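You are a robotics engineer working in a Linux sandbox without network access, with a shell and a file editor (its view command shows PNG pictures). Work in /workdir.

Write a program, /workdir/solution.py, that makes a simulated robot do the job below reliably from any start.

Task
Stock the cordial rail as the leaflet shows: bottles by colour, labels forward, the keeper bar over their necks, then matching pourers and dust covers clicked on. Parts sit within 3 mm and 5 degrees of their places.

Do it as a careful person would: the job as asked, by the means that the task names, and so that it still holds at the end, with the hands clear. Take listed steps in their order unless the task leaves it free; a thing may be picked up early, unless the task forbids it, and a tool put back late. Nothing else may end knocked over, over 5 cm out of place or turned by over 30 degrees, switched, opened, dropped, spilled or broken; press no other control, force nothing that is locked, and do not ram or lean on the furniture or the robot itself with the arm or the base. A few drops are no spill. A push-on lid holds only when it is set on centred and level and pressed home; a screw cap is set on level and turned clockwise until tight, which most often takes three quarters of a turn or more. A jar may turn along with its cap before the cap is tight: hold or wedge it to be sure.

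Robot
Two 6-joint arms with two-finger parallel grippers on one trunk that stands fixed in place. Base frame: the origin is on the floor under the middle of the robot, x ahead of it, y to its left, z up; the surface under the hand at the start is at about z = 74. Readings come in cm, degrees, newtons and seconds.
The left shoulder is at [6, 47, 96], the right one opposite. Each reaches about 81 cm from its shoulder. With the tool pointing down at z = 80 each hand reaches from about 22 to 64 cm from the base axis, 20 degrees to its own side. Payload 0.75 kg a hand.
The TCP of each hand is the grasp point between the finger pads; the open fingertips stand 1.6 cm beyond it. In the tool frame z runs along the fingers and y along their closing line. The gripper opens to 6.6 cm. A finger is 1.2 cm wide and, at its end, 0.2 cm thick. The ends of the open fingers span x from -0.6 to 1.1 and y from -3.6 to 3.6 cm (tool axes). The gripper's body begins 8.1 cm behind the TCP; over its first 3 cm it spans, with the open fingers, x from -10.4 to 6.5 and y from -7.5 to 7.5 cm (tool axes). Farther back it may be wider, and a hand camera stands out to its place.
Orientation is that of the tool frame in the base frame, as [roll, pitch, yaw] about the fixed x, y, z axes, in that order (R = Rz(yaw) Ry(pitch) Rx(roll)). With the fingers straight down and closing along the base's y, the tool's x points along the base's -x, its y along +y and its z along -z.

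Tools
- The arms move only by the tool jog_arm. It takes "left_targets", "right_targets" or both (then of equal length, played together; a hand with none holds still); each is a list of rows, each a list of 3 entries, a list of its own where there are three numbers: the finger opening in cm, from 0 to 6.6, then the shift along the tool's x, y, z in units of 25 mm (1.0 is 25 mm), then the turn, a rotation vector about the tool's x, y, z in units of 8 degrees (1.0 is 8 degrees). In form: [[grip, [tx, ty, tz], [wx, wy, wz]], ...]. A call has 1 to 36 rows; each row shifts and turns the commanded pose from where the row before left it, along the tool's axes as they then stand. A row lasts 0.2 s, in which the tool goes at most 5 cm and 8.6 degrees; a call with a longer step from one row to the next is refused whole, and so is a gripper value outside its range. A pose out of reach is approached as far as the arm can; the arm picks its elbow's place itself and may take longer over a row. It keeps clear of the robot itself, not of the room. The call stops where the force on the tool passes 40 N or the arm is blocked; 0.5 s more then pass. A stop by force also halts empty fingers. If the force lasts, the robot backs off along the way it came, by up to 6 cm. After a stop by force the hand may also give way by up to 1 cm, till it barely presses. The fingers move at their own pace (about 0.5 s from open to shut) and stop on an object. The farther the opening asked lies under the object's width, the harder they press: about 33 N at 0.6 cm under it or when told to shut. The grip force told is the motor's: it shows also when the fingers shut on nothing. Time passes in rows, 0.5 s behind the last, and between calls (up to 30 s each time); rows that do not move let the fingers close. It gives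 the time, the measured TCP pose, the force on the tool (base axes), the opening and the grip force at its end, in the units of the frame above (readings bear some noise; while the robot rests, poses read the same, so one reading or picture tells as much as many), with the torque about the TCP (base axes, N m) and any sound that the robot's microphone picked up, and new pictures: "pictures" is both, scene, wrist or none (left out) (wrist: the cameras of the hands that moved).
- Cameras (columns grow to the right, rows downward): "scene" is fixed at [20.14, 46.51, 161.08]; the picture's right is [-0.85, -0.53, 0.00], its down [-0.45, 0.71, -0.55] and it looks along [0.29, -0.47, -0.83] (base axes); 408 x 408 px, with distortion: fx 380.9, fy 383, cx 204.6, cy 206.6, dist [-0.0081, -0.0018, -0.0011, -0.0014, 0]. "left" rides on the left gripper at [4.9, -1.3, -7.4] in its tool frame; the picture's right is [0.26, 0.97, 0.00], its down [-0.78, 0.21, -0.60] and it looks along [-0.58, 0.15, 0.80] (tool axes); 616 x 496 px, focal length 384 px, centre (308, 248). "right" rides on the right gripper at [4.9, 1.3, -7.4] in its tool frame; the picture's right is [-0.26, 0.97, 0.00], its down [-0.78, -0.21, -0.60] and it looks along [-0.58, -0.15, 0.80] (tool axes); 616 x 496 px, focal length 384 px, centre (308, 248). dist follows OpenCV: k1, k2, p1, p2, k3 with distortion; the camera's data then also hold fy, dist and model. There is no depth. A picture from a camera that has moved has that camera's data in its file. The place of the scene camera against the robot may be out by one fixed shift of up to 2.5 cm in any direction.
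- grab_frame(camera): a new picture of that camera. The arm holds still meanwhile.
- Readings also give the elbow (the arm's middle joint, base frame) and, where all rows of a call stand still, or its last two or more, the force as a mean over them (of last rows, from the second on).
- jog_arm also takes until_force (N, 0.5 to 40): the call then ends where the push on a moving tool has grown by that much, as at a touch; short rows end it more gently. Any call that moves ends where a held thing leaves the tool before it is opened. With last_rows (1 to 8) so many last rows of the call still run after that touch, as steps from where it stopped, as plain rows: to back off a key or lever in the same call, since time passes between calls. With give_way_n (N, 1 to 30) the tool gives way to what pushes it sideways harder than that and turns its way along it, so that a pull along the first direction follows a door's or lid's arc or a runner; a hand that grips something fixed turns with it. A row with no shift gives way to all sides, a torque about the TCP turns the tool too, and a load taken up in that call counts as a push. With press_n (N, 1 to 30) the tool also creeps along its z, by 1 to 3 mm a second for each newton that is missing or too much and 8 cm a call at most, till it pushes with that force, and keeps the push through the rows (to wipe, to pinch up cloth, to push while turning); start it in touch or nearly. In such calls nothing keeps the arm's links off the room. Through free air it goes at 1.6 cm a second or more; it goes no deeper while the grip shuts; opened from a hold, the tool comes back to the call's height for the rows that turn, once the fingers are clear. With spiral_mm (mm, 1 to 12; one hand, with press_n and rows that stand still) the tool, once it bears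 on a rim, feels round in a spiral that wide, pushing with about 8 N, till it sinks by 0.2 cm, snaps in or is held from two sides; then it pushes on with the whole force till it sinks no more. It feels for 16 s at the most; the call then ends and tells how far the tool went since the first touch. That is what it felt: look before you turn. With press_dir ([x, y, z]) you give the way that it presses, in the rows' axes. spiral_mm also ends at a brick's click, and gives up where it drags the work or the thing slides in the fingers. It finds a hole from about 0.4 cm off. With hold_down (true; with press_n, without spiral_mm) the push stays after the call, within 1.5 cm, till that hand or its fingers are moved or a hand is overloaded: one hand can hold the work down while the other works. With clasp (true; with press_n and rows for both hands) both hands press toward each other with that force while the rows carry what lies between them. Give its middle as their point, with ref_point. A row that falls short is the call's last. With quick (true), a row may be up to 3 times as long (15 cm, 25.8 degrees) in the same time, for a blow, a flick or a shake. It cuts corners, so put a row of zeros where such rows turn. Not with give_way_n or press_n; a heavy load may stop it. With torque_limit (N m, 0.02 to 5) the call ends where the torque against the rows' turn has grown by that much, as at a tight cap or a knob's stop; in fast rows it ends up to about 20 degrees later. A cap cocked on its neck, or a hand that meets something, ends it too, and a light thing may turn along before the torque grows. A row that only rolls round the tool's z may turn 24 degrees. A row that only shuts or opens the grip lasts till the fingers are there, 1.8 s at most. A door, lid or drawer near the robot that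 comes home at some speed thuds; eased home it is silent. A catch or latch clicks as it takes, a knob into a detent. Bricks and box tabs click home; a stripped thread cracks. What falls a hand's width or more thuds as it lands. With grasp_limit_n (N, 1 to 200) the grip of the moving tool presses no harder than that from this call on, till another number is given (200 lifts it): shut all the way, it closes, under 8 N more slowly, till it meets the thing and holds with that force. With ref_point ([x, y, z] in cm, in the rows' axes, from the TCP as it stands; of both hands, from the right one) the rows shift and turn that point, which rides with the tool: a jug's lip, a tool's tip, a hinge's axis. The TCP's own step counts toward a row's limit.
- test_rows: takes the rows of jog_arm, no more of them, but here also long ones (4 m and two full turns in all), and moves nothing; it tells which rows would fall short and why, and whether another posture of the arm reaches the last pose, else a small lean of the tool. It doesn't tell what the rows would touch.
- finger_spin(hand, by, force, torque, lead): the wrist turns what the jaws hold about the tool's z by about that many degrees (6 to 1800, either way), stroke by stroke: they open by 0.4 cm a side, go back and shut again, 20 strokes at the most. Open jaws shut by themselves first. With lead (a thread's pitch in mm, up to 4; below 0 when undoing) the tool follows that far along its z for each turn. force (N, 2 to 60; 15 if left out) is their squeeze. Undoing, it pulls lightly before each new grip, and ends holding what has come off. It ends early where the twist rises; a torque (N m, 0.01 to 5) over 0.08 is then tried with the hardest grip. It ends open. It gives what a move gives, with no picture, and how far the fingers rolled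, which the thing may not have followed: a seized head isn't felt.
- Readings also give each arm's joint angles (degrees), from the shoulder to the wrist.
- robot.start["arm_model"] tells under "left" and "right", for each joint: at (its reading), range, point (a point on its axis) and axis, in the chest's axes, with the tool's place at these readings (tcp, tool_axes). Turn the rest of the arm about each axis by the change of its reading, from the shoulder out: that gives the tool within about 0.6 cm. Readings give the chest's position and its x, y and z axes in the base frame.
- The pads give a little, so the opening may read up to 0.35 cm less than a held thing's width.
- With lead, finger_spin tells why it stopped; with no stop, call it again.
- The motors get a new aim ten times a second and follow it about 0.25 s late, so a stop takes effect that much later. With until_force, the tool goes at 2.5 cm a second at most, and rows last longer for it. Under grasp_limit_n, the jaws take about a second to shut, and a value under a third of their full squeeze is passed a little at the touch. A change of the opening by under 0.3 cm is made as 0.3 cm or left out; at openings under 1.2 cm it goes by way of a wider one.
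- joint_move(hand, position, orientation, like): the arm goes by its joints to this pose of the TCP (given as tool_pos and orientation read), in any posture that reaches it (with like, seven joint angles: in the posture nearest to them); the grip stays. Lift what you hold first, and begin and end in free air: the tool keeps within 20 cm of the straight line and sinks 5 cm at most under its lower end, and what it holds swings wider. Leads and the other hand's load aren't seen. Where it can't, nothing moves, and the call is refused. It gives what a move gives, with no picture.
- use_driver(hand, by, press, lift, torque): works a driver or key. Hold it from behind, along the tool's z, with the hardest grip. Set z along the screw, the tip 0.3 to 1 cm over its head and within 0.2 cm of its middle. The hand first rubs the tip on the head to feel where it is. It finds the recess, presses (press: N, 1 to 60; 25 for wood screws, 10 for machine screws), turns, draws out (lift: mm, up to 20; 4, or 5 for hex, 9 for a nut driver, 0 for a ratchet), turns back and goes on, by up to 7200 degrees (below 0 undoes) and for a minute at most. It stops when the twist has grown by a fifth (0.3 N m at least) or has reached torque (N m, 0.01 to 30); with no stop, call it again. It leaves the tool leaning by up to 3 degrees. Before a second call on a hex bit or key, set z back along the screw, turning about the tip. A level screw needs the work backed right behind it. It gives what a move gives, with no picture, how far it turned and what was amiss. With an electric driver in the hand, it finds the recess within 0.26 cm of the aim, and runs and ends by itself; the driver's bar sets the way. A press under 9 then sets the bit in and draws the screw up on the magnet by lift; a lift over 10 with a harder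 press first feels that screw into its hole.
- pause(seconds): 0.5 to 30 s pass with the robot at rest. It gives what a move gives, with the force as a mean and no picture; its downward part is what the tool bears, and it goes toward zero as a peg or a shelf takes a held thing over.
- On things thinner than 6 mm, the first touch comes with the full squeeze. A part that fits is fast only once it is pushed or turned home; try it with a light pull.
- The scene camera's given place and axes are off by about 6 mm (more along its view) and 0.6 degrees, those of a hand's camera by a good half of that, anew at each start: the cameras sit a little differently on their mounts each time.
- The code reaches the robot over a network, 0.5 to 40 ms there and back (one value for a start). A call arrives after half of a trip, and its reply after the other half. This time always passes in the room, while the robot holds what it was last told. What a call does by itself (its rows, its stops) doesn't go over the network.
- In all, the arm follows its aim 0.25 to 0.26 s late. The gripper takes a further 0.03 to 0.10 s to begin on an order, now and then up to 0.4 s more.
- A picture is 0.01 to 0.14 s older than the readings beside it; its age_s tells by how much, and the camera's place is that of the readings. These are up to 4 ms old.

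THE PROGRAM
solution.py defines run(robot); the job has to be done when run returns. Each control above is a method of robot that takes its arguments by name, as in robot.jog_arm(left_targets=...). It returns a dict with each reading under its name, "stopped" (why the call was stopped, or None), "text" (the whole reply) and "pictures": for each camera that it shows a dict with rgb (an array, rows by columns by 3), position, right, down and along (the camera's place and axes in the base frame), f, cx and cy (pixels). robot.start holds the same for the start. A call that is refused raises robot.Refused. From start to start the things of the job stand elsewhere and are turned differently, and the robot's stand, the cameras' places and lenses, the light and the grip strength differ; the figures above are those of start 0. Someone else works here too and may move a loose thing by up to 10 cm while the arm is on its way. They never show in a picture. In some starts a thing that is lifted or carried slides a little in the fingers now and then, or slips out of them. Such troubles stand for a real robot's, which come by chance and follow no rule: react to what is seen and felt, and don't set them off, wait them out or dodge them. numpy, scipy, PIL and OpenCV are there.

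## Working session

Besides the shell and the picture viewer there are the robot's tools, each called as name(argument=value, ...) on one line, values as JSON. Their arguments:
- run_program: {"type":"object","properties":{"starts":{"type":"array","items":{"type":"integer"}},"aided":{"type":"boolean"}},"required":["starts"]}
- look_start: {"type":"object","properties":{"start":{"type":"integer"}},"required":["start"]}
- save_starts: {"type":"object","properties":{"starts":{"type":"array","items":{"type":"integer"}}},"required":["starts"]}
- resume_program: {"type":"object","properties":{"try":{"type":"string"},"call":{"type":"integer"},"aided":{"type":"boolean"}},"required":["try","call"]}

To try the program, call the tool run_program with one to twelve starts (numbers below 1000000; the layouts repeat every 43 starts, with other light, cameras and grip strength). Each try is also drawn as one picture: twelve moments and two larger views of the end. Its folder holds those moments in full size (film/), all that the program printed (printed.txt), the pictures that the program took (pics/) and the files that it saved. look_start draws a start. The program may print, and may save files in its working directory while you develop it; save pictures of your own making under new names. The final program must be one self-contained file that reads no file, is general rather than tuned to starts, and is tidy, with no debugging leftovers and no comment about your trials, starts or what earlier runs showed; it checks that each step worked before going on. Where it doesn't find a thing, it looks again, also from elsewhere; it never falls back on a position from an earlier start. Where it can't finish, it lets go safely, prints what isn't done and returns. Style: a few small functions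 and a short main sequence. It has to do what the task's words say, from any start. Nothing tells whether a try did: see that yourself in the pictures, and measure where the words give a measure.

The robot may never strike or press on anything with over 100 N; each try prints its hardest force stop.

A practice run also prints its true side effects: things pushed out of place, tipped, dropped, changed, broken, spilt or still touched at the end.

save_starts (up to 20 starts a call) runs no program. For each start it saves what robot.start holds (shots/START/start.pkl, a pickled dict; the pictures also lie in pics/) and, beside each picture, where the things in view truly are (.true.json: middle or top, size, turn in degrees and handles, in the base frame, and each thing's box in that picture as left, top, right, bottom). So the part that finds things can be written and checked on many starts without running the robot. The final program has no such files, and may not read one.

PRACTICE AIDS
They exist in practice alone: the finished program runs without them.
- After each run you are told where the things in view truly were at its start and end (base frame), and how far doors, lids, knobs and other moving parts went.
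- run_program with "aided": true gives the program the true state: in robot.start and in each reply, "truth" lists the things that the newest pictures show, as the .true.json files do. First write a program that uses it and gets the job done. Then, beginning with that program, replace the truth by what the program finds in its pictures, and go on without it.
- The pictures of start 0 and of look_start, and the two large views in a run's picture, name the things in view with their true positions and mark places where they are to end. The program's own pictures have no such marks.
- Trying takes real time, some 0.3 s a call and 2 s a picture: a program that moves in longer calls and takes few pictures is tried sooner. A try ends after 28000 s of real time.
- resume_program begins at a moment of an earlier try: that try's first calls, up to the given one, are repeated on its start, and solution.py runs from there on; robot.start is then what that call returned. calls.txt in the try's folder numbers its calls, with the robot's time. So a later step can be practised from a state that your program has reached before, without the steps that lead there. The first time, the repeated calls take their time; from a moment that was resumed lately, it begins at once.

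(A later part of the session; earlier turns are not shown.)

```bash
cd /workdir; cat sol/d_*.py
```

```text
# --------------------------------------------------------------------- arms

GIVE = np.array([.55, .22, .2, 1.3, .6, 1.5])    # each joint's yield in degrees per N m
RUN_UP = np.array([.3, .45, .7, .5, .45, .55])    # how far each joint backs off to come to a pose anew
FOREARM, FOREARM_POINTS = post(5, -FORE, 3), rings([(4.5, z) for z in (3, -4, -11, -18, -25)], n=6)
ELBOW_POINTS = grid([-10, 4], [-4, 4], [-4, 4])
ERROR_SPREAD = np.r_[1.2, .6, .7, 3, 1.5, 3.5, [.2] * 3, [.4] * 3, [.25] * 3, [.35] * 3]


class Arm:
    """One arm. Poses are true ones: the readings corrected by self.errors, which are the
    joints' offsets, a twist of the arm's base and a twist of its camera."""

    def __init__(self, robot, name):
        self.robot, self.name, self.side = robot, name, 1 if name == 'right' else -1
        s = self.side
        along, right = np.array([-.577, -.153 * s, .802]), np.array([-.256 * s, .967, 0])
        self.drawn_mount = shift(4.857, 1.288 * s, -7.375)
        self.drawn_mount[:3, :3] = Rotation.from_matrix(np.c_[right, np.cross(along, right), along]).as_matrix()
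        self.set_errors(np.zeros(18))
        self.opening, self.load, self.hold, self.clicked = 6.6, None, None, False
        self.read(robot.start)
        self.rest(np.zeros(6))

    def set_errors(self, errors):
        self.errors = errors
        self.base = shift(*shoulder(self.side)) @ twist(errors[6:12]) @ shift(*-shoulder(self.side))
        self.mount = twist(errors[12:]) @ self.drawn_mount

    def pose_at(self, q):
        return self.base @ forward(self.side, q + self.errors[:6])

    def joints_for(self, M):
        return inverse(self.side, inv(self.base) @ M) - self.errors[:6]

    @property
    def pose(self):
        return self.pose_at(self.q)

    def read(self, reply):
        M = shift(*reply[self.name + '_tool_pos'])
        M[:3, :3] = Rotation.from_euler('xyz', reply[self.name + '_orientation'], degrees=True).as_matrix()
        self.q, self.width = inverse(self.side, M), reply[self.name + '_width']
        self.force = np.array(reply.get(self.name + '_mean force', reply[self.name + '_force']))
        self.clicked |= any(sound in str(reply.get('heard')) for sound in ('snap', 'click'))
        self.reply = reply

    def yielding(self, q, point):
        """How far the joints give for each newton that pushes up at a point that rides on the tool."""
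        return GIVE * np.degrees(jacobian(lambda q: self.pose_at(q)[2:3] @ np.r_[point, 1], q)[1][0]) / 100

    def lag(self, q):
        """How far the joints' aims must lie beyond q for gravity, and how much farther for friction."""
        r = norm((links(self.side, q)[1][:3, 3] - shoulder(self.side))[:2])
        load = self.load.WEIGHT * self.yielding(q, self.load.local[:3, 3]) if self.load else 0
        return np.array([0, -.025 * r, -.48, 0, -.15, 0]) + load, np.array([.2, .012 * r, .35, .1, .12, .22])

    def send(self, aims, **options):
        """Runs the rows that lead through these joint aims."""
        rows = []
        for M in forward(self.side, np.array(aims)):
            v = untwist(inv(self.aim) @ M)
            n = int(max(norm(v[:3]) / 8.4, norm(v[3:]) / 4.8)) + 1
            for pose in [blend(self.aim, M, (i + 1) / n) for i in range(n)]:
                v, self.aim = untwist(inv(self.aim) @ pose), pose
                rows.append([float(self.opening), list(v[3:] / 2.5), list(v[:3] / 8)])
        for i in range(0, len(rows), 36):
            self.read(self.robot.jog_arm(**{self.name + '_targets': rows[i:i + 36]}, **options))
            stop = self.reply['stopped'] or next((key for key in self.reply if 'out of reach' in key), None)
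            if stop:
                self.rest(np.zeros(6))
                raise Failed(f'the {self.name} arm stopped: {stop}')

    def rest(self, play):
        """Takes the arm to be at its goal, with its joints leaning against their friction in the directions play."""
        sag, self.band = self.lag(self.q)
        self.goal, self.play, self.trim = self.pose, play, np.zeros(6)
        self.aim = forward(self.side, self.q + sag + play * self.band)

    def follow(self, path):
        """Goes through the joint angles of path, a row for each."""
        aims, play = [], self.play
        for a, b in zip([self.q] + list(path), path):
            play = np.where(abs(b - a) > .01, np.sign(b - a), play)
            sag, band = self.lag(b)
            aims.append(b + sag + play * band)
        self.send(aims + aims[-1:])
        self.rest(play)

    def reach(self, poses):
        q = self.joints_for(poses)
        if np.isnan(q).any():
            raise Failed(f'out of the {self.name} arm\'s reach')
        return q

    def aim_for(self, q):
        return q + self.lag(q)[0] + self.trim + self.play * self.band

    def line_up(self, M, way, point=(0, 0, 0), tolerance=.06, tries=6):
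        """Comes to the pose M along a way, anew till a point that rides on the tool lies on its line.

        This learns the joints' sag and friction, and leaves them leaning as they will when the tool goes on.
        """
        q, before = self.reach(np.array([M, shift(*-.8 * way) @ M]))
        self.goal, self.play = M, np.where(q > before, 1, -1)
        for attempt in range(tries):
            aim, run = self.aim_for(q), q - before + self.play * (RUN_UP + 2 * self.band)
            self.send([aim - run] * 2)
            back = aim - run - self.q
            self.send(aim - np.outer([.5, .2, 0], run))
            band = (self.band + np.clip((aim - self.q - back) * self.play / 2, .05, 1.1)) / 2
            self.trim, self.band = self.trim + self.play * (self.band - band), band
            error = ((M - self.pose) @ np.r_[point, 1])[:3]
            if norm(error - .7 * (error @ way) * way) < tolerance * (1 + attempt / 4):
                return
            self.trim += (q - self.q) * (1 if attempt < 2 else .6)

    def trace(self, poses):
        """Goes on from its goal through the poses, a row for each."""
        path, aims = self.reach(np.array([self.goal, *poses])), []
        for a, b in zip(path, path[1:]):
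            self.play = np.where(abs(b - a) > .03 * abs(b - a).max(), np.sign(b - a), self.play)
            aims.append(self.aim_for(b))
        self.goal = poses[-1]
        self.send(aims)

    def slide(self, M, step=.7, steer=0.):
        """Goes straight on to a pose, by about step in each row; steer of its miss is made up for from then on."""
        v = untwist(inv(self.goal) @ M)
        n = int(max(norm(v[3:]), norm(v[:3]) / 3) / step) + 1
        self.trace([blend(self.goal, M, (i + 1) / n) for i in range(n)])
        self.trim += steer * np.clip(self.joints_for(M) - self.q, -.5, .5)

    def wiggle(self, point, radius, swing):
        """Circles a point that rides on the tool round its goal, and swings the tool about the vertical through it."""
        a, size = np.arange(1, 19) * np.pi / 3, np.interp(np.arange(18), [0, 4, 12, 17], [.4, 1, 1, 0])
        middle = shift(*apply(self.goal, point[None])[0])
        self.trace(shift(radius * size * np.cos(a), radius * size * np.sin(a)) @ middle @
                   turn(2, swing * size * np.sin(a * 2 / 3)) @ inv(middle) @ self.goal)

    def relax(self):
        """Stops pushing."""
        self.goal, self.play = self.pose, np.zeros(6)
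        self.send([self.aim_for(self.q)])

    @property
    def lead(self):
        """How far its goal lies under the tool."""
        return self.pose[2, 3] - self.goal[2, 3]

    def sink(self, depth, step=.25):
        """Goes on straight down by depth, or till it bears on something; tells whether it went all the way."""
        free = self.force[2]
        for goal in shift(z=-np.linspace(0, depth, int(depth / step) + 2)[1:]) @ self.goal:
            self.slide(goal)
            if self.force[2] - free > 4.5 or self.lead > .9:
                return False
        return True

    def headroom(self, M, most):
        """How far, up to most, the tool can go straight up from a pose with ease."""
        q = self.joints_for(shift(z=np.arange(0, most + 1.5)) @ M)
        easy = ((q[1:] > LOW + 5) & (q[1:] < HIGH - 3) & (abs(np.diff(q, axis=0)) < 8)).all(1)
        return min(easy.cumprod().sum(), most)

    def press(self, point):
        """Pushes straight down with a point that rides on the tool, harder and harder till there is a click."""
        steer = 0
        for force in range(6, 45, 3):
            if self.clicked or norm(self.force) > 33:
                break
            q = self.reach(shift(z=self.lead) @ self.goal)
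            steer += .8 * np.clip(q - self.q, -.6, .6)
            self.send([self.aim_for(q) + steer - force * self.yielding(q, point)] * 2)

    def grip(self, opening):
        self.opening = opening
        self.send([inverse(self.side, self.aim)] * 3)

    def open_wide(self, solids):
        if self.opening < 6.6 and self.room(self.q[None], solids, 6.6)[0] > 1:
            self.grip(6.6)

    def solids(self):
        wrist = self.base @ links(self.side, self.q + self.errors[:6])[1]
        return [solid.at(self.pose) for solid in hand_solids(self.width)] + [FOREARM.at(wrist)]

    def reaches(self, q):
        return ((q > LOW) & (q < HIGH)).all(-1)

    def room(self, q, solids, opening=None, load=None, least=2.5):
        """The clearance of the arm, if under least, at each set of joint angles, with points of a load in the tool's frame."""
        if opening is None:
            opening, load = max(self.opening, self.width), self.load and apply(self.load.local, self.load.points)
        elbow, wrist, tool = (self.base @ M for M in links(self.side, q + self.errors[:6]))
        for M, points in ((elbow, ELBOW_POINTS), (wrist, FOREARM_POINTS), (tool, load)):
            least = least if points is None else clearance(M, points, solids, least)
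        return hand_room(tool, opening, solids, least)

    def paced(self, corners, pace=1.):
        """Joint angles, one for each row, along straight pieces in joint space, with a soft start and end."""
        fine = np.vstack([corners[:1]] + [np.linspace(a, b, 2 + 60 // len(corners))[1:] for a, b in zip(corners, corners[1:])])
        M = forward(self.side, fine)
        steps = untwist(inv(M[:-1]) @ M[1:])
        cost = np.max([norm(steps[:, :3], axis=1) / 7.5, norm(steps[:, 3:], axis=1) / 4,
                       abs(np.diff(fine, axis=0)).max(1) / 10], 0) / pace
        along = np.r_[0, np.cumsum(cost)]
        n = int(along[-1] + 2.5)
        speed = np.minimum(np.minimum(np.arange(n) + .7, n - np.arange(n) - .3), 2)
        marks = along[-1] * np.cumsum(speed) / speed.sum()
        return np.array([np.interp(marks, along, column) for column in fine.T]).T

    def ways(self, start, end, level, n=700):
        """Random ways between two sets of joint angles, the short ones first; level ones only turn the tool about the vertical."""
        hats = np.array([np.interp(np.arange(31), [0, 5, 15, 25, 30], row) for row in np.eye(5)]).T
        t, size = (hats @ [0, .03, .5, .97, 1])[:, None], np.linspace(0, 1, n)[:, None, None]
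        stray, rise = hats[:, 1:4] @ rng.normal(size=(n, 3, 6)) * size, hats[:, 1:4] @ rng.random((n, 3, 1)) * size ** .5
        if level:
            A, B = self.pose_at(start), self.pose_at(end)
            swing = untwist(B @ inv(A))[2]
            swing = swing - 360 * np.sign(swing) * rng.integers(2, size=(n, 1))
            x, y, z = np.moveaxis(A[:3, 3] + t * (B - A)[:3, 3] + stray[..., :3] * [8, 8, 2] + 20 * rise * UP, -1, 0)
            exact = self.joints_for(shift(x, y, z) @ turn(2, swing * t.T + 25 * stray[..., 3]) @ shift(*-A[:3, 3]) @ A)
            q = exact + t * (end - exact[:, -1:])
            q = q[(abs(q - exact).max((1, 2)) < 20) & (abs(np.diff(q, axis=1)).max((1, 2)) < 30)]
        else:
            q = start + t * (end - start) + stray * [20, 15, 20, 40, 30, 40] - rise * [0, 35, 0, 0, 0, 0]
        slack = np.maximum(np.maximum(LOW - [start, end], [start, end] - HIGH).max(0), 0) + 1
        q = q[((q > LOW - slack) & (q < HIGH + slack)).all((1, 2))]
        return q[np.argsort(norm(np.diff(q, axis=1) * [2, 2, 2, 1, 1, 1], axis=2).sum(1))]

    def free_way(self, start, end, solids, level=False, margin=1.5, **held):
        """The rows of a short way that keeps clear of the solids, by less than margin only near its ends; or None."""
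        ends, tips = self.room(np.array([start, end]), solids, **held) - .2, self.pose_at(np.array([start, end]))[:, :3, 3]

        def clear(q):
            apart = norm(self.pose_at(q)[:, None, :3, 3] - tips, axis=2)
            return self.room(q, solids, **held) >= np.minimum(margin, (ends + .1 * margin * apart).min(1))
        ways = self.ways(start, end, level)
        for batch in np.split(ways, [1, 10, 50, 150, 350]):
            for corners in batch[clear(batch.reshape(-1, 6)).reshape(-1, 31).all(1)][:8] if len(batch) else []:
                path = self.paced(corners)
                if clear(np.vstack([path, (path[1:] + path[:-1]) / 2])).all():
                    return path

    def travel(self, q, solids):
        for margin in (2, 1.5, 1.2, .8) if np.isfinite(q).all() else []:
            path = self.free_way(self.q, q, solids, bool(self.load and self.load.level), margin)
            if path is not None:
                return self.follow(path)
        raise Failed(f'the {self.name} arm has no free way')


# -------------------------------------------------------------- calibration

class Survey:
    """Learns the arms' errors from sightings of landmarks that stand level."""

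    def __init__(self, arms):
        self.arms, self.sightings, self.places = arms, [], []

    def note(self, view, fit, place):
        """place numbers the landmark's pose in self.places."""
        spread = inv(fit.information + np.eye(6) * 1e-2) + np.diag([.05] * 3 + [.02] * 3) ** 2
        self.sightings.append((view.arm, view.q, inv(fit.pose) @ view.camera, np.linalg.cholesky(inv(spread)).T, place))

    def shifted(self, x):
        return [M @ shift(v[0], v[1]) @ turn(2, v[2]) for M, v in zip(self.places, x[36:].reshape(-1, 3))]

    def misses(self, x):
        """The weighted miss of each sighting if the errors and the shifts of the places are x."""
        out, places = np.zeros((len(self.sightings), 6)), np.array(self.shifted(x))
        for arm, errors in zip(self.arms, x[:36].reshape(2, 18)):
            arm.set_errors(errors)
            mine = [i for i, s in enumerate(self.sightings) if s[0] is arm]
            if mine:
                _, q, seen, weight, place = map(np.array, zip(*[self.sightings[i] for i in mine]))
                out[mine] = (weight @ untwist(seen @ inv(arm.pose_at(q) @ arm.mount) @ places[place])[..., None])[..., 0]
        return out

    def solve(self):
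        """Updates the arms' errors and the places; gives the squared miss of each sighting."""
        x = np.r_[self.arms[0].errors, self.arms[1].errors, np.zeros(3 * len(self.places))]
        prior = np.r_[ERROR_SPREAD, ERROR_SPREAD, np.full(3 * len(self.places), 100.)] ** -2
        for i in range(4):
            r, J = jacobian(lambda x: self.misses(x).ravel(), x)
            w = np.repeat(1 / (1 + (r.reshape(-1, 6) ** 2).sum(1) / 25), 6) if i else np.ones(len(r))
            x = x - np.linalg.solve(J.T @ (J * w[:, None]) + np.diag(prior), J.T @ (w * r) + prior * x)
        misses = self.misses(x)
        self.places = self.shifted(x)
        return (misses ** 2).sum(1)


def look_poses(arm, target, distances, slant, n=6000):
    """Random joint angles at which the hand's camera has a point in the open part of its picture."""
    heading, tilt, roll = rng.uniform(-180, 180, n), slant * np.sqrt(rng.random(n)), rng.uniform(-180, 180, n)
    cameras = shift(*target) @ turn(2, heading) @ turn(1, 180 - tilt) @ turn(2, roll) @ shift(z=-rng.uniform(*distances, n))
    q = arm.joints_for(cameras @ turn(0, -14) @ inv(arm.mount))
    return q[arm.reaches(q)]


def varied(candidates, start, n):
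    """n of the joint angles that differ most from each other, in an order that is short to go from start."""
    scale, chosen = np.array([10, 10, 15, 50, 25, 80]), list(candidates[:1])
    while 0 < len(chosen) < n:
        chosen.append(candidates[norm((candidates[:, None] - chosen) / scale, axis=2).min(1).argmax()])
    order = [start]
    while chosen:
        order.append(chosen.pop(int(np.argmin([abs(q - order[-1]).max() for q in chosen]))))
    return order[1:]
```

```bash
cd /workdir; cat sol/e_*.py
```

```text
# ------------------------------------------------------------------ finding

LIMITS = [box([10, 130], [-130, 100], [60, TABLE]),    # table
          box([76, 130], [-130, 100], [60, 105]),      # leaflets
          box([10, 130], [-130, -42], [60, 82]),       # other work on the right
          box([-60, 130], [62.5, 100], [0, 200]),      # wall on the left
          box([-30, 15], [-70, 70], [0, 86])]          # the robot's stand
UNEXPLORED = box([10, 130], [-70, 70], [60, 91])
RAIL_REGION = grid(range(32, 70, 4), range(-14, 32, 4), [77])
BOARD_REGION = grid(range(28, 70, 4), range(-32, 0, 4), [75])
BOTTLE_REGION = grid(range(34, 60, 4), range(24, 58, 4), [83])
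TILE, TILES = grid(range(-9, 10, 3), range(-9, 10, 3), [0]), grid([32, 48, 64], range(-32, 54, 17), [76])


class Bench:
    """The arms, the things, and the ways to find these."""

    def __init__(self, robot):
        self.robot = robot
        self.arms = self.left, self.right = Arm(robot, 'left'), Arm(robot, 'right')
        self.rail, self.board = Rail(), Board()
        self.bar, self.bottles = Bar(self.rail), [Bottle(colour, self.rail) for colour in SOCKETS]
        self.pourers = [Pourer(bottle) for bottle in self.bottles]
        self.covers = [Cover(pourer) for pourer in self.pourers]
        self.things = [self.rail, self.board, self.bar] + self.bottles + self.pourers + self.covers
        self.survey, self.landmarks = Survey(self.arms), {}

    def other(self, arm):
        return self.arms[arm is self.left]

    def solids(self, *but):
        return [solid for thing in self.things if thing not in but for solid in thing.solids()]

    def obstacles(self, arm):
        unexplored = [UNEXPLORED] * any(thing.TALL and thing.pose is None for thing in self.things)
        return LIMITS + self.solids(arm.load) + self.other(arm).solids() + unexplored

    def go(self, arm, q):
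        arm.travel(q, self.obstacles(arm))

    def park(self, arm):
        home = tool_pose([36, -42 * arm.side, 108], 0, 10)
        if not arm.load and norm((home - arm.pose)[:3, 3]) > 4:
            self.go(arm, arm.joints_for(home))

    def looker(self, point):
        """The free arm that is nearest to a point, with its fingers out of its camera's way and the other arm out of its own."""
        arm = min(self.arms, key=lambda arm: (bool(arm.load), norm(point - shoulder(arm.side))))
        self.park(self.other(arm))
        arm.open_wide(self.obstacles(arm))
        return arm

    def look(self, arm, q=None):
        if q is not None:
            self.go(arm, q)
        return View(arm, self.robot.grab_frame(camera=arm.name)['pictures'][arm.name]['rgb'], self.other(arm).solids())

    def viewpoints(self, arm, points, distances, slant=45, side=None, blockers=()):
        """Free joint angles from which the hand's camera sees the points, those that see most of them first.

        With side, a level direction, the camera stands well to that side of them.
        """
        q = look_poses(arm, points.mean(0), distances, slant)
        if side is not None:
            rays = (arm.pose_at(q) @ arm.mount)[:, :3, 3] - points.mean(0)
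            q = q[rays @ side > .4 * norm(rays, axis=1)]
        q = q[:500]
        q = q[arm.room(q, self.obstacles(arm), least=4.) > 3]
        fingers, others = hand_solids(arm.width)[:2], self.other(arm).solids() + list(blockers)
        share = np.array([visible(tool @ arm.mount, points, [f.at(tool) for f in fingers] + others).mean()
                          for tool in arm.pose_at(q)])
        order = np.argsort(-share, kind='stable')
        return q[order[share[order] > .7 * share.max(initial=0)]]

    def stations(self, arm, thing):
        """Places from which the hand's camera sees a thing, and the seat of a held one, from different sides."""
        points, blockers = apply(thing.pose, thing.outline), self.solids(thing, thing.base)
        if thing.carrier:
            points = np.vstack([points, apply(thing.base.pose @ thing.seat, rings([(5, 2.3), (8, 2.3)]))])
        for distances in np.array([[14, 26], [22, 36], [32, 50]]) + thing.size / 3:
            q = self.viewpoints(arm, points, distances, thing.SLANT if thing.carrier else 50, blockers=blockers)
            if len(q) > 5:
                rays = (arm.pose_at(q) @ arm.mount)[:, :3, 3] - points.mean(0)
                rays *= (np.linspace(1, .8, len(q)) / norm(rays, axis=1) ** 1.7)[:, None]
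                ways = abs(q - arm.q).max(1)[:, None] + 2 * abs(q[:, None] - q).max(2)
                worth = abs(np.cross(rays[:, None], rays)[..., 2]) / (600 + ways)
                pair = list(q[list(np.unravel_index(worth.argmax(), worth.shape))])
                return pair + self.mark_station(arm, thing, pair)
        raise Failed(f'the {arm.name} camera has no free sight')

    def shows_mark(self, arm, q, thing):
        """Whether the hand's camera sees from there how a thing is turned."""
        tool = arm.pose_at(q)
        solids = self.solids(thing.base) + self.other(arm).solids() + [f.at(tool) for f in hand_solids(arm.width)[:2]]
        eye = (inv(thing.pose) @ tool @ arm.mount)[:3, 3]
        return any(visible(tool @ arm.mount, apply(thing.pose, points), solids).mean() > .6 and
                   (eye - points[0]) @ (points[0] * [1, 1, 0]) > norm(eye - points[0]) for points in thing.marks())

    def mark_station(self, arm, thing, stations):
        """One more station, if there is one, unless those show already how the thing is turned."""
        if not thing.marks() or any(self.shows_mark(arm, q, thing) for q in stations):
            return []
        front = -thing.pose[:3, 1]
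        sides = [front + k * thing.pose[:3, 0] for k in (0, -2, 2)]
        q = np.vstack([self.viewpoints(arm, apply(thing.pose, thing.outline), (18, 34), 70, side / norm(side))[:40] for side in sides])
        q = [q for q in q if self.shows_mark(arm, q, thing)]
        return sorted(q, key=lambda q: abs(q - arm.q).max())[:1]

    def fit_rail(self, views, pose, spread, reach):
        """Fits the rail to the views, together with all that sits in it; None if they do not show it."""
        stock = [(inv(self.rail.pose) @ thing.pose, thing) for thing in self.things if thing.rides_on(self.rail)]

        def edges(eye):
            return np.vstack([self.rail.edges(eye), self.rail.fittings(eye)] +
                             [moved(M, thing.edges(apply(inv(M), eye[None])[0])) for M, thing in stock])
        blockers = [solid.at(pose @ inv(self.rail.pose)) for _, thing in stock for solid in thing.solids()]
        fit = Fit(views, edges, pose, spread, reach, blockers + self.solids(self.rail, *[thing for _, thing in stock]))
        return fit if fit.count > 40 and fit.share > .45 else None

    def watch(self, arm, stations):
        """Views from the stations, each set right by the rail in it."""
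        views = [self.look(arm, q) for q in stations]
        fits = [self.fit_rail([view], self.rail.pose, [.5, .5, 1, .4, .4, .3], 16) for view in views]
        if sum(map(bool, fits)) < 2:
            self.check_rail()
            raise Failed('the rail is not where it was')
        for view, fit in zip(views, fits):
            view.fix = self.rail.pose @ inv(fit.pose) if fit else view.fix
        return [view for view, fit in zip(views, fits) if fit]

    def check_rail(self):
        """Looks from above whether the rail is still there, and finds it if not; tells whether it was there."""
        rail, old = self.rail, self.rail.pose
        arm = self.looker(old[:3, 3])
        for n in (1, 3, 4, 5):
            views = self.tour(arm, apply(old, rail.outline * [1, n, 1]), (30 + n, 40 + 2 * n), n, 30 + 5 * n, high=True)
            fits = [self.fit_rail(views, M, rail.spread, 22) for M in [old] + (rail.guesses(views, self.board) if n > 1 else [])] if views else []
            fit = max(filter(None, fits), key=lambda fit: fit.count * fit.share, default=None)
            there = fit and abs(apply(fit.pose - old, rail.outline)).max() < .5
            if there or fit and n > 1:
                rail.put(old if there else levelled(fit.pose))
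                return there
        raise Failed('the rail was not found')

    def best_fit(self, thing, views, guesses, spread, reach, frame=None, loose=False):
        """The best of the fits that start from the guesses, the first one if in doubt; None if none shows the thing.

        A loose thing has to show its colour, too, and to lie clear of the others.
        """
        blockers = self.solids(thing)
        fits = [Fit(views, thing.edges, M, spread, reach, blockers, frame) for M in guesses]
        for fit in sorted(filter(thing.is_seen, fits), key=lambda fit: -fit.count * fit.share * (1 + .1 * (fit is fits[0]))):
            if not loose or not thing.base or thing.has_colour(fit.pose, views, blockers) and \
                    clearance(fit.pose[None], thing.points, self.solids(thing, thing.base, self.board), 1.)[0] > -.45:
                return fit

    def refit(self, thing, views, spread, reach=11, frame=None, others=()):
        """Corrects a thing's pose by the views, with other guesses to start from; tells whether they show it."""
        fit = self.best_fit(thing, views, [thing.pose, *others], spread, reach, frame)
        if fit:
            thing.put(fit.pose, thing.carrier)
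        return fit is not None

    def settle(self, thing, views, guesses):
        """Finds a loose thing near one of the guesses; tells whether it did."""
        fit = self.best_fit(thing, views, guesses, thing.spread, thing.reach, loose=True)
        if fit:
            thing.put(fit.pose)
            self.refit(thing, views, thing.spread, 7, others=thing.lookalikes(fit.pose)[1:])
        return fit is not None

    def spot(self, thing, views):
        """Finds a loose thing where it was, or anywhere in the views; tells whether it did."""
        return (thing.pose is not None and self.settle(thing, views, thing.lookalikes(thing.pose)) or
                self.settle(thing, views, thing.guesses(views, self.board)))

    def scan(self, views):
        """Brings up to date what is known of the loose things that are not found yet or should show in the views."""
        for thing in self.things[1:]:
            if not thing.carrier and (thing.pose is None or sum(
                    view.sees(apply(thing.pose, thing.outline), self.solids(thing, self.board)).mean() > .6 for view in views) > 1):
                self.spot(thing, views)

    def inspect(self, thing):
        """Looks closely at a loose thing, and forgets its pose if it is not there."""
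        arm = self.looker(thing.pose[:3, 3])
        views = [self.look(arm, q) for q in self.stations(arm, thing)]
        old, found = thing.pose, self.spot(thing, views)
        self.scan(views)
        if not found:
            self.park(arm)
            thing.put(None)
        return found and norm((thing.pose - old)[:3, 3]) < 2

    def locate(self, thing):
        """Makes sure where a loose thing is, searching the table for it if need be."""
        tiles = sorted(TILES, key=lambda tile: norm(tile - thing.last))
        for tile in tiles[:4] + tiles * 2:
            if any(thing.pose is not None and self.inspect(thing) for _ in range(2)):
                return
            self.scan(self.tour(self.looker(tile), tile + TILE, (26, 36), 3, high=True))
        raise Failed(f'the {thing.name} was not found')

    def sight(self, view, mark):
        """Adds what a view shows of a landmark to the survey; gives the miss, or None if it does not show."""
        survey = self.survey
        known = [] if mark.pose is None else [mark.pose]
        settled = sum(s[0] is view.arm for s in survey.sightings) >= 5
        fit = settled and self.best_fit(mark, [view], known, [1, 1, 1, .5, .5, .5], 11)
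        fit = fit or self.best_fit(mark, [view], known + mark.guesses([view], self.board), [3, 3, 3, 1.5, 1.5, 1.5], 22)
        if not fit:
            return None
        if mark in self.landmarks:
            survey.note(view, fit, self.landmarks[mark])
            if survey.solve()[-1] > 80 and settled:
                del self.landmarks[mark], survey.sightings[-1]
        if mark not in self.landmarks:
            self.landmarks[mark] = len(survey.places)
            survey.places.append(levelled(fit.pose))
            survey.note(view, fit, self.landmarks[mark])
        miss = survey.solve()[-1]
        for thing, place in self.landmarks.items():
            thing.put(survey.places[place])
        return miss

    def calibrate(self, arm, mark, region):
        """Looks at a landmark from many sides, till the sightings agree on the arm's errors; gives the views."""
        for _ in range(6):
            self.sight(self.look(arm, self.viewpoints(arm, region, (34, 46), 25)[0]), mark)
            if mark.pose is None:
                continue
            views = []
            for q in varied(self.viewpoints(arm, apply(mark.pose, mark.outline), (24, 38), 50), arm.q, 9):
                views.append(self.look(arm, q))
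                self.sight(views[-1], mark)
            misses = self.survey.solve()[[s[0] is arm for s in self.survey.sightings]]
            if (misses < 40).sum() >= 7 and np.median(misses) < 15:
                return views
            self.survey.sightings = [s for s in self.survey.sightings if s[0] is not arm]
            arm.set_errors(np.zeros(18))
            mark.put(None)
            del self.landmarks[mark]
        raise Failed(f'the {mark.name} was not found')

    def find_front(self, arm):
        """Turns the rail's pose round if its tags are on the other side."""
        rail, votes = self.rail, 0
        for sense in (1, -1) * 3:
            points = apply(rail.pose, grid(np.linspace(-11, 11, 8), [3.5 * sense], [1.7]))
            for q in self.viewpoints(arm, points, (22, 36), 60, sense * rail.pose[:3, 1])[:1]:
                votes += rail.front_votes(self.look(arm, q))
            if abs(votes) >= 3:
                rail.put(rail.pose @ turn(2, 180 * (votes < 0)))
                return
        raise Failed('the front of the rail was not found')

    def tour(self, arm, points, distances, n, slant=45, high=False):
        """Views of the points from n different places; high ones are clear of all that may stand on the table."""
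        q = self.viewpoints(arm, points, distances, slant)
        return [self.look(arm, q) for q in varied(q[arm.room(q, [UNEXPLORED] * high) > 0], arm.q, n)]

    def explore(self):
        """Learns the arms' errors and where the things are."""
        left, right = self.arms
        self.park(right)
        self.calibrate(left, self.rail, RAIL_REGION)
        self.park(left)
        views = self.calibrate(right, self.board, BOARD_REGION)
        for view in self.tour(right, apply(self.rail.pose, self.rail.outline), (24, 40), 2, 60):
            self.sight(view, self.rail)
        for thing in [self.bar] + self.pourers + self.covers:
            self.spot(thing, views)
        self.park(right)
        self.find_front(left)
        views = self.tour(left, BOTTLE_REGION, (28, 38), 3)
        for bottle in self.bottles:
            self.spot(bottle, views)
        for bottle in self.bottles:
            if bottle.pose is None:
                self.locate(bottle)
```

```bash
cd /workdir; cat sol/f_*.py sol/g_*.py
```

```text
# ----------------------------------------------------------------- planning

BACK, LIFT, HOVER = 5., 3.5, 1.5    # the tool's stand-off from a grasp; a part's height over where it lay and where it goes in
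MEETING = np.array([[32, -12, 99], [50, 12, 110]])
Route = namedtuple('Route', 'cost arm grasp take meeting')    # take and meeting are None where one hand does it all
DETOUR = 30    # the cost of a route that only sets a thing down elsewhere


def strain(arm, q):
    """A cost that grows toward the joints' limits and is infinite beyond them."""
    margin = np.minimum(q - LOW, HIGH - q)
    return np.where(arm.reaches(q), np.exp(-np.nan_to_num(margin).clip(0) / [5, 3, 9, 5, 8, 5]).sum(-1) * 3, np.inf)


def lever(arm, q):
    """The turn of the forearm's soft joint for each newton that pushes the tool up."""
    _, wrist, tool = links(arm.side, np.nan_to_num(q))
    return abs((np.cross(tool[:, :3, 3] - wrist[:, :3, 3], UP) * wrist[:, :3, 2]).sum(1)) / 100 * GIVE[3]


def tightness(room):
    return np.where(room > -.1, 2.5 * np.exp(-np.maximum(room, -.1) / .25), np.inf)


def cheapest(grasps, n):
    return grasps[np.argsort(grasps.cost)[:min(n, np.isfinite(grasps.cost).sum())]]


class Planner:
    """Finds how to bring a thing to its seat: in one hand, or from one hand to the other."""

    def __init__(self, bench, thing):
        self.bench, self.thing = bench, thing
        self.solids = LIMITS + bench.solids(thing)
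        self.grasps = thing.grasps(20000)
        for back in (0, .7, 1.5, 2.5):
            g = self.grasps
            self.grasps = g[hand_room(g.pose @ shift(z=-back), g.width + .1, thing.shape, 0) > -.03]
        self.fits = {arm: self.places(arm, self.grasps) for arm in bench.arms}

    def visit(self, arm, grasps, frame, rise, field):
        """Adds the cost of coming to the thing along the fingers, and of moving it straight up by rise."""
        def stops(g):
            tools = (frame if field == 'opening' else shift(z=-.2 * self.thing.CLICKS) @ frame @ g.seat) @ g.pose
            return arm.joints_for(np.array([tools, tools @ shift(z=-BACK / 3), tools @ shift(z=-BACK),
                                            shift(z=rise / 3) @ tools, shift(z=rise) @ tools, shift(z=rise + 9) @ tools]))
        g, q = grasps.copy(), stops(grasps)
        g.cost += strain(arm, q[:5]).max(0) + .4 * np.minimum(strain(arm, q[5]), 3)
        g.cost[~(abs(q[:5] - q[0]).max((0, 2)) < 35)] = np.inf
        if field == 'release':
            g.cost += g.fitting + lever(arm, q[0]) * (6 if self.thing.CLICKS else 2)
        g = cheapest(g, len(g))
        g = g[(len(g) * np.linspace(0, 1, min(len(g), 1500), endpoint=False) ** (1 + (len(g) > 1500))).astype(int)]
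        q, price, shut = stops(g), np.full(len(g), np.inf), 1.
        for i in (0, 2, 3, 4):
            shut = arm.room(q[i], self.solids, g.width, least=shut)
        for gap, narrow in ((.8, 0), (.5, .3), (.25, 1.2)):
            wide, room = np.maximum(g.width + 2 * gap, 1.3), np.where(price > narrow + tightness(shut), shut, -np.inf)
            for i in (0, 1, 2):
                room = hand_room(arm.pose_at(q[i]), wide, self.solids, room)
            here = narrow + tightness(room)
            g[field], price = np.where(here < price, wide, g[field]), np.minimum(here, price)
        g.cost += price
        return cheapest(g, len(g))

    def picks(self, arm, grasps, pose):
        return self.visit(arm, grasps, pose, LIFT, 'opening')

    def places(self, arm, grasps):
        grasps = grasps.copy()
        grasps.seat = self.thing.seat @ self.thing.twins(len(grasps))
        return self.visit(arm, grasps, self.thing.base.pose, self.thing.DEPTH + HOVER, 'release')

    def fitting(self, arm, n):
        """n grasps with which an arm can seat the thing, mostly cheap ones, from all of its like sides."""
        fits = self.fits[arm]
        g = fits[(len(fits) * rng.random(n * (len(fits) > 0)) ** 2).astype(int)]
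        twins = self.thing.twins(len(g))
        g.pose, g.seat = twins @ g.pose, g.seat @ inv(twins)
        return g

    def carries(self, arm, g, start, end):
        """Whether the arm has a free way between two poses of the thing."""
        return arm.free_way(*arm.joints_for(np.array([start, end]) @ g.pose), self.solids, self.thing.level, 1.3,
                            opening=g.width, load=apply(inv(g.pose), self.thing.points)) is not None

    def above(self, g):
        return shift(z=self.thing.DEPTH + HOVER) @ self.thing.base.pose @ g.seat

    def direct(self, arm, grasps, start):
        """The best route in one hand with one of the grasps, or None."""
        for g in grasps[np.unique((len(grasps) * np.linspace(0, .9, 14) ** 3).astype(int))] if len(grasps) else []:
            if self.carries(arm, g, start, self.above(g)):
                return Route(g.cost, arm, g, None, None)

    def pairs(self, gives, taker):
        """Pairs of grasps that hold the thing at once with room between the hands, the best first."""
        pairs = []
        for give in gives[(len(gives) * np.linspace(0, .9, 24) ** 2).astype(int)] if len(gives) else []:
            g, room = self.fitting(taker, 500), 1.
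            give.release, g.opening = max(give.width + 1.2, 1.3), g.width + 1.2
            hand = [solid.at(give.pose @ shift(z=-back)) for width, back in ((give.width, 0), (give.release, 0), (give.release, 3))
                    for solid in hand_solids(width)]
            for width, back in ((g.width, 0), (g.opening, 0), (g.opening, 1.5), (g.opening, 4)):
                room = hand_room(g.pose @ shift(z=-back), width, hand, room)
            g.cost += give.cost + 2 * tightness(room - .15)
            pairs += [(give, take) for take in cheapest(g, 2)]
        return sorted(pairs, key=lambda pair: pair[1].cost)

    def meeting(self, giver, give, taker, take, start):
        """A pose of the thing at which both arms can hold it, or None."""
        n = 3000
        poses = shift(*rng.uniform(*MEETING, (n, 3)).T) @ turn(2, rng.uniform(0, 360, n))
        if not self.thing.level:
            poses = poses @ turn(1, np.degrees(np.arccos(rng.uniform(-1, 1, n)))) @ turn(2, rng.uniform(0, 360, n))
        holds = [(arm, g, arm.joints_for(poses @ g.pose), arm.joints_for(poses @ g.pose @ shift(z=-BACK - 2)))
                 for arm, g in ((giver, give), (taker, take))]
        cost = sum(strain(arm, q) + strain(arm, back) + np.where(abs(q - back).max(1) < 35, 0, np.inf) for arm, _, q, back in holds)
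        cost += np.nan_to_num(abs(holds[0][2] - giver.joints_for(start @ give.pose)).max(1) +
                              abs(holds[1][2] - taker.joints_for(self.above(take) @ take.pose)).max(1)) / 300
        for i in np.argsort(cost)[:min(8, np.isfinite(cost).sum())]:
            wrists = [links(arm.side, q[i])[1][:3, 3] for arm, _, q, _ in holds]
            if (wrists[0][1] - wrists[1][1]) * giver.side < -14 \
                    and all(arm.room(np.array([q[i], back[i]]), self.solids, 3.).min() > 2 for arm, _, q, back in holds) \
                    and self.carries(giver, give, start, poses[i]) and self.carries(taker, take, poses[i], self.above(take)):
                return poses[i]

    def passed(self, giver, gives, start):
        """The best route by way of the other hand, or None."""
        taker = self.bench.other(giver)
        for give, take in self.pairs(gives, taker)[:20]:
            meeting = self.meeting(giver, give, taker, take, start)
            if meeting is not None:
                return Route(take.cost + 2, giver, give, take, meeting)

    def route(self):
        """The cheapest route from where the thing rests or is held."""
        thing, arms = self.thing, self.bench.arms
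        if thing.carrier in arms:
            arm, start = thing.carrier, thing.pose
            held = grasp_table(inv(thing.local)[None], np.array([arm.hold.width]), np.zeros(1), np.array([arm.hold.fitting]))
            routes, gives = [self.direct(arm, self.places(arm, held.repeat(500)), start)], {arm: lambda: held}
        else:
            start = shift(z=LIFT) @ thing.pose
            routes = [self.direct(arm, self.picks(arm, self.fitting(arm, 9000), thing.pose), start) for arm in arms]
            gives = {arm: lambda arm=arm: self.picks(arm, self.grasps, thing.pose) for arm in arms}
        for arm in gives:
            if not any(route and route.cost < 4 for route in routes):
                grasps = gives[arm]()
                routes += [Route(DETOUR + g.cost, arm, g, None, None) for g in grasps[:1]]
                routes += [] if thing.TALL else [self.passed(arm, grasps, start)]
        if not any(routes):
            raise Failed(f'no hand can take the {thing.name}')
        return min(filter(None, routes), key=lambda route: route.cost)

# ----------------------------------------------------------------- handling

def grips(arm):
    """Whether the fingers stand as far apart as what they should hold."""
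    return max(arm.hold.width - .5, .2) < arm.width < arm.hold.width + .35


def refit_load(bench, arm, views, spread, frame=None):
    """Corrects the pose of a held thing, which may have slid in the fingers; tells whether the views show it."""
    thing, pads = arm.load, arm.pose @ shift(.3, 0, .9)
    slid = [shift(z=-drop) @ pads @ turn(1, k * 100 / thing.size) @ inv(pads) @ thing.pose
            for drop in (0, .7) for k in (0, -1, 1, -2, 2)]
    return bench.refit(thing, views, spread, 16, frame, slid[1:] + list(thing.lookalikes(thing.pose)[1:]) * (len(views) > 1))


def check_hold(bench, arm):
    if not grips(arm):
        raise Failed(f'the {arm.load.name} is no longer held')
    if not arm.load.TALL:
        refit_load(bench, arm, [bench.look(arm)], [1.5, 5, 1.5, .3, .15, .3], arm.pose)


def rise(arm, height):
    start = arm.goal = arm.pose
    for z in [z for z in (.3, .7, 1.2, 2, LIFT) if z < height] + [height]:
        arm.slide(shift(z=z) @ start, .7 if z <= LIFT else 1.5, steer=.7)


def withdraw(arm, opening):
    """Lets go, and backs off along the fingers."""
    arm.load = None
    arm.relax()
    arm.grip(opening)
    for back in (.7, 1.5, BACK - 2.2):
        arm.slide(arm.goal @ shift(z=-back), steer=.7)


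def grasp(bench, arm, thing, g):
    """Comes to a thing under the hand's camera, and shuts the fingers on it."""
    arm.grip(g.opening)
    bench.go(arm, arm.joints_for(thing.pose @ g.pose @ shift(z=-BACK)))
    spread = [.3, .3, 1.5, .5, .5, .2] if thing.level and not thing.carrier else [3, 3, 4, .4, .4, .2]
    for back, tries in ((3, 2), (2.4, 5)):
        if not bench.refit(thing, [bench.look(arm)], spread, 16, shift(*thing.pose[:3, 3])):
            raise Failed(f'the {thing.name} is not where it was')
        tool = thing.pose @ g.pose
        arm.line_up(tool @ shift(z=-back), tool[:3, 2], tolerance=.08, tries=tries)
    arm.slide(tool)
    arm.hold = g
    if norm((tool - arm.pose)[:3, 3]) < .5:
        arm.grip(0)
    if not grips(arm):
        withdraw(arm, g.opening)
        raise Failed(f'the fingers missed the {thing.name}')
    thing.put(arm.pose @ shift(*(inv(arm.pose) @ tool)[:3, 3] * [1, 0, 1]) @ inv(g.pose), arm)
    arm.load = thing


def pick(bench, arm, thing, g):
    bench.park(bench.other(arm))
    grasp(bench, arm, thing, g)
    rise(arm, max(LIFT, arm.headroom(arm.pose, 14.5 * thing.TALL)))
    check_hold(bench, arm)


def hand_over(bench, route):
    giver, taker, thing = route.arm, bench.other(route.arm), route.arm.load
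    bench.park(taker)
    bench.go(giver, giver.joints_for(route.meeting @ inv(thing.local)))
    check_hold(bench, giver)
    grasp(bench, taker, thing, route.take)
    withdraw(giver, route.grasp.release)
    bench.park(giver)
    check_hold(bench, taker)


def put_down(bench, arm):
    """Sets the held thing on a free place of the table."""
    thing, n = arm.load, 6000
    poses = shift(*rng.uniform([28, -30], [56, 21], (n, 2)).T) @ turn(2, rng.uniform(0, 360, n))
    if not thing.level:
        poses = poses @ turn(1, rng.normal(90, 30, n)) @ turn(2, rng.uniform(0, 360, n))
    heights = apply(poses, thing.points)[..., 2]
    tools = shift(z=TABLE - heights.min(1)) @ poses @ inv(thing.local)
    low, high, back = (arm.joints_for(M) for M in (tools, shift(z=2) @ tools, tools @ shift(z=-BACK)))
    cost = strain(arm, np.array([low, high, back])).max(0) + np.ptp(heights, axis=1)
    cost += tightness(arm.room(low, LIMITS, arm.hold.width + 1.2)) + 6 - arm.room(high, bench.solids(thing), least=6.)
    bench.park(bench.other(arm))
    for i in np.argsort(cost)[:min(20, np.isfinite(cost).sum())]:
        path = arm.free_way(arm.q, high[i], bench.obstacles(arm), thing.level, 1.2)
        if path is not None:
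            arm.follow(path)
            arm.line_up(shift(z=1) @ tools[i], -UP, tries=2)
            arm.sink(1.3)
            thing.put(thing.pose)
            return withdraw(arm, max(arm.hold.width + 1.2, 1.3))
    raise Failed(f'there is no place to set the {thing.name} down')


def fetch(bench, thing):
    """Gets a thing into a hand in such a way that this hand can seat it; gives that arm."""
    if thing.carrier:
        check_hold(bench, thing.carrier)
    else:
        bench.locate(thing)
    route = Planner(bench, thing).route()
    if not thing.carrier:
        pick(bench, route.arm, thing, route.grasp)
    if route.cost >= DETOUR:
        put_down(bench, route.arm)
        raise Failed(f'the {thing.name} had to be set down for another grasp')
    if route.take is not None:
        hand_over(bench, route)
    thing.carrier.hold = route.grasp if route.take is None else route.take
    thing.seat = thing.carrier.hold.seat
    return thing.carrier


def above(arm, height):
    """The tool's pose with its load at a height over where it goes in."""
    thing = arm.load
    return shift(z=thing.DEPTH + height) @ thing.base.pose @ thing.seat @ inv(thing.local)


def carry(bench, arm):
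    """Brings the held thing over its seat; a tall one comes down from above the rail's posts."""
    bench.park(bench.other(arm))
    extra = arm.headroom(above(arm, HOVER), 11 * arm.load.TALL)
    bench.go(arm, arm.joints_for(above(arm, HOVER + extra)))
    if not any(thing.rides_on(bench.rail) for thing in bench.things) and not bench.check_rail():
        raise Failed('the rail has been moved')
    if extra:
        arm.line_up(above(arm, HOVER + extra - 1), -UP, tries=1)
        if not arm.sink(extra - 1, 1.):
            raise Failed(f'something is in the way of the {arm.load.name}')


def aim(bench, arm):
    """Lines the held thing up just over its seat, under the other hand's camera."""
    thing, watcher = arm.load, bench.looker(arm.pose[:3, 3])
    arm.line_up(above(arm, 1), -UP, thing.local[:3, 3], tries=1)
    stations = bench.stations(watcher, thing)
    for _ in range(3):
        views, stations = bench.watch(watcher, stations), stations[::-1]
        before = thing.pose
        if not refit_load(bench, arm, views, [3, 3, 8, .5, .5, .4] if thing.TALL else [3, 3, 1, .4, .4, .4]):
            raise Failed(f'the {thing.name} is not seen in the hand')
        step, change = untwist(inv(arm.goal) @ above(arm, .4)), untwist(inv(before) @ thing.pose)
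        if norm(step[3:]) > 2 or norm(step[:3]) > 14:
            raise Failed(f'the {thing.name} has slid in the fingers')
        arm.line_up(above(arm, .4), -UP, thing.local[:3, 3])
        if norm(change[:3]) < 3.5 and norm(change[3:5]) < .4:
            break


def insert(arm):
    """Lowers the held thing into its seat, feeling round where it bears on a rim."""
    thing, arm.clicked = arm.load, False
    arm.sink(thing.DEPTH + (.2 if thing.CLICKS else 1.2))
    lead = np.clip(arm.lead, .35, .7)
    for radius in (.15, .2, .3, .4):
        if thing.miss[5] > thing.HOME and not arm.clicked:
            radius = radius if thing.miss[5] > .6 else .15
            arm.wiggle(thing.local[:3, 3], radius, thing.SWING * radius)
            while arm.lead < lead - .12 and thing.miss[5] > -.5:
                arm.slide(shift(z=arm.lead - lead) @ arm.goal)
    if thing.miss[5] > max(thing.HOME + .3, .8) and not arm.clicked:
        raise Failed(f'the {thing.name} did not go in')


def fasten(arm):
    """Presses the held thing home and lets go of it."""
    thing = arm.load
    with suppress(Failed):
        arm.press(thing.local[:3, 3])
    thing.put(*((thing.base.pose @ thing.seat, thing.base) if arm.clicked else (thing.pose,)))
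    withdraw(arm, arm.hold.release)
    if not thing.carrier:
        raise Failed(f'the {thing.name} did not click')


def release(arm):
    arm.load.put(arm.load.pose, arm.load.base)
    withdraw(arm, arm.hold.release)


def check_seat(bench, thing):
    """Looks whether a thing that was let go sits right; if not, it counts as loose again."""
    arm = bench.looker(thing.pose[:3, 3])
    views = bench.watch(arm, bench.stations(arm, thing))
    if not bench.refit(thing, views, thing.PLAY, 11) or (abs(thing.miss) > thing.TOLERANCE).any():
        thing.put(thing.pose)
        raise Failed(f'the {thing.name} does not sit right')
    if not thing.TALL:
        thing.put(thing.base.pose @ thing.seat, thing.base)


def recover(bench):
    """After a failed step, forgets where a lost thing was and brings the hands clear."""
    for arm in sorted(bench.arms, key=lambda arm: bool(arm.load)):
        if arm.load and not grips(arm):
            arm.load.put(None)
            arm.load = None
        if arm.room(arm.q[None], bench.obstacles(arm))[0] < 1.2:
            if arm.load:
                rise(arm, arm.load.DEPTH + HOVER)
            else:
                withdraw(arm, arm.opening or arm.hold.width + 1.2)


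# ------------------------------------------------------------------ the job

def attempt(bench, step, *args, tries=1):
    """Runs a step till it works; tells whether it did."""
    for _ in range(tries):
        try:
            step(bench, *args)
            return True
        except (Failed, bench.robot.Refused) as trouble:
            print(f'{step.__name__}: {trouble}')
            if step is not recover:
                attempt(bench, recover, tries=2)
    return False


def seat(bench, thing):
    if thing.carrier is not thing.base:
        arm = fetch(bench, thing)
        carry(bench, arm)
        aim(bench, arm)
        insert(arm)
        fasten(arm) if thing.CLICKS else release(arm)
    if not thing.CLICKS:
        check_seat(bench, thing)


def free_hands(bench):
    for arm in bench.arms:
        if arm.load:
            put_down(bench, arm)
    for arm in bench.arms:
        bench.park(arm)


def stock(bench, things):
    """Seats the things, coming back to those that give trouble; gives those that do not sit."""
    waiting = list(things)
    for thing in things * 3:
        if thing in waiting and attempt(bench, seat, thing, tries=3):
            waiting.remove(thing)
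        elif thing in waiting and not attempt(bench, free_hands, tries=3):
            break
    return waiting


def run(robot):
    bench = Bench(robot)
    undone = bench.things[2:]
    if attempt(bench, Bench.explore, tries=3):
        bottles = sorted(bench.bottles, key=lambda bottle: -norm(apply(bench.rail.pose, bottle.seat[None, :3, 3]) - shoulder(-1)))
        for group in (bottles, [bench.bar], bench.pourers, bench.covers):
            waiting = stock(bench, group)
            undone = [thing for thing in undone if thing not in group or thing in waiting]
            if waiting:
                break
    attempt(bench, free_hands, tries=3)
    print('Not in place: ' + ', '.join(thing.name for thing in undone) if undone else 'The rail is stocked.')
```

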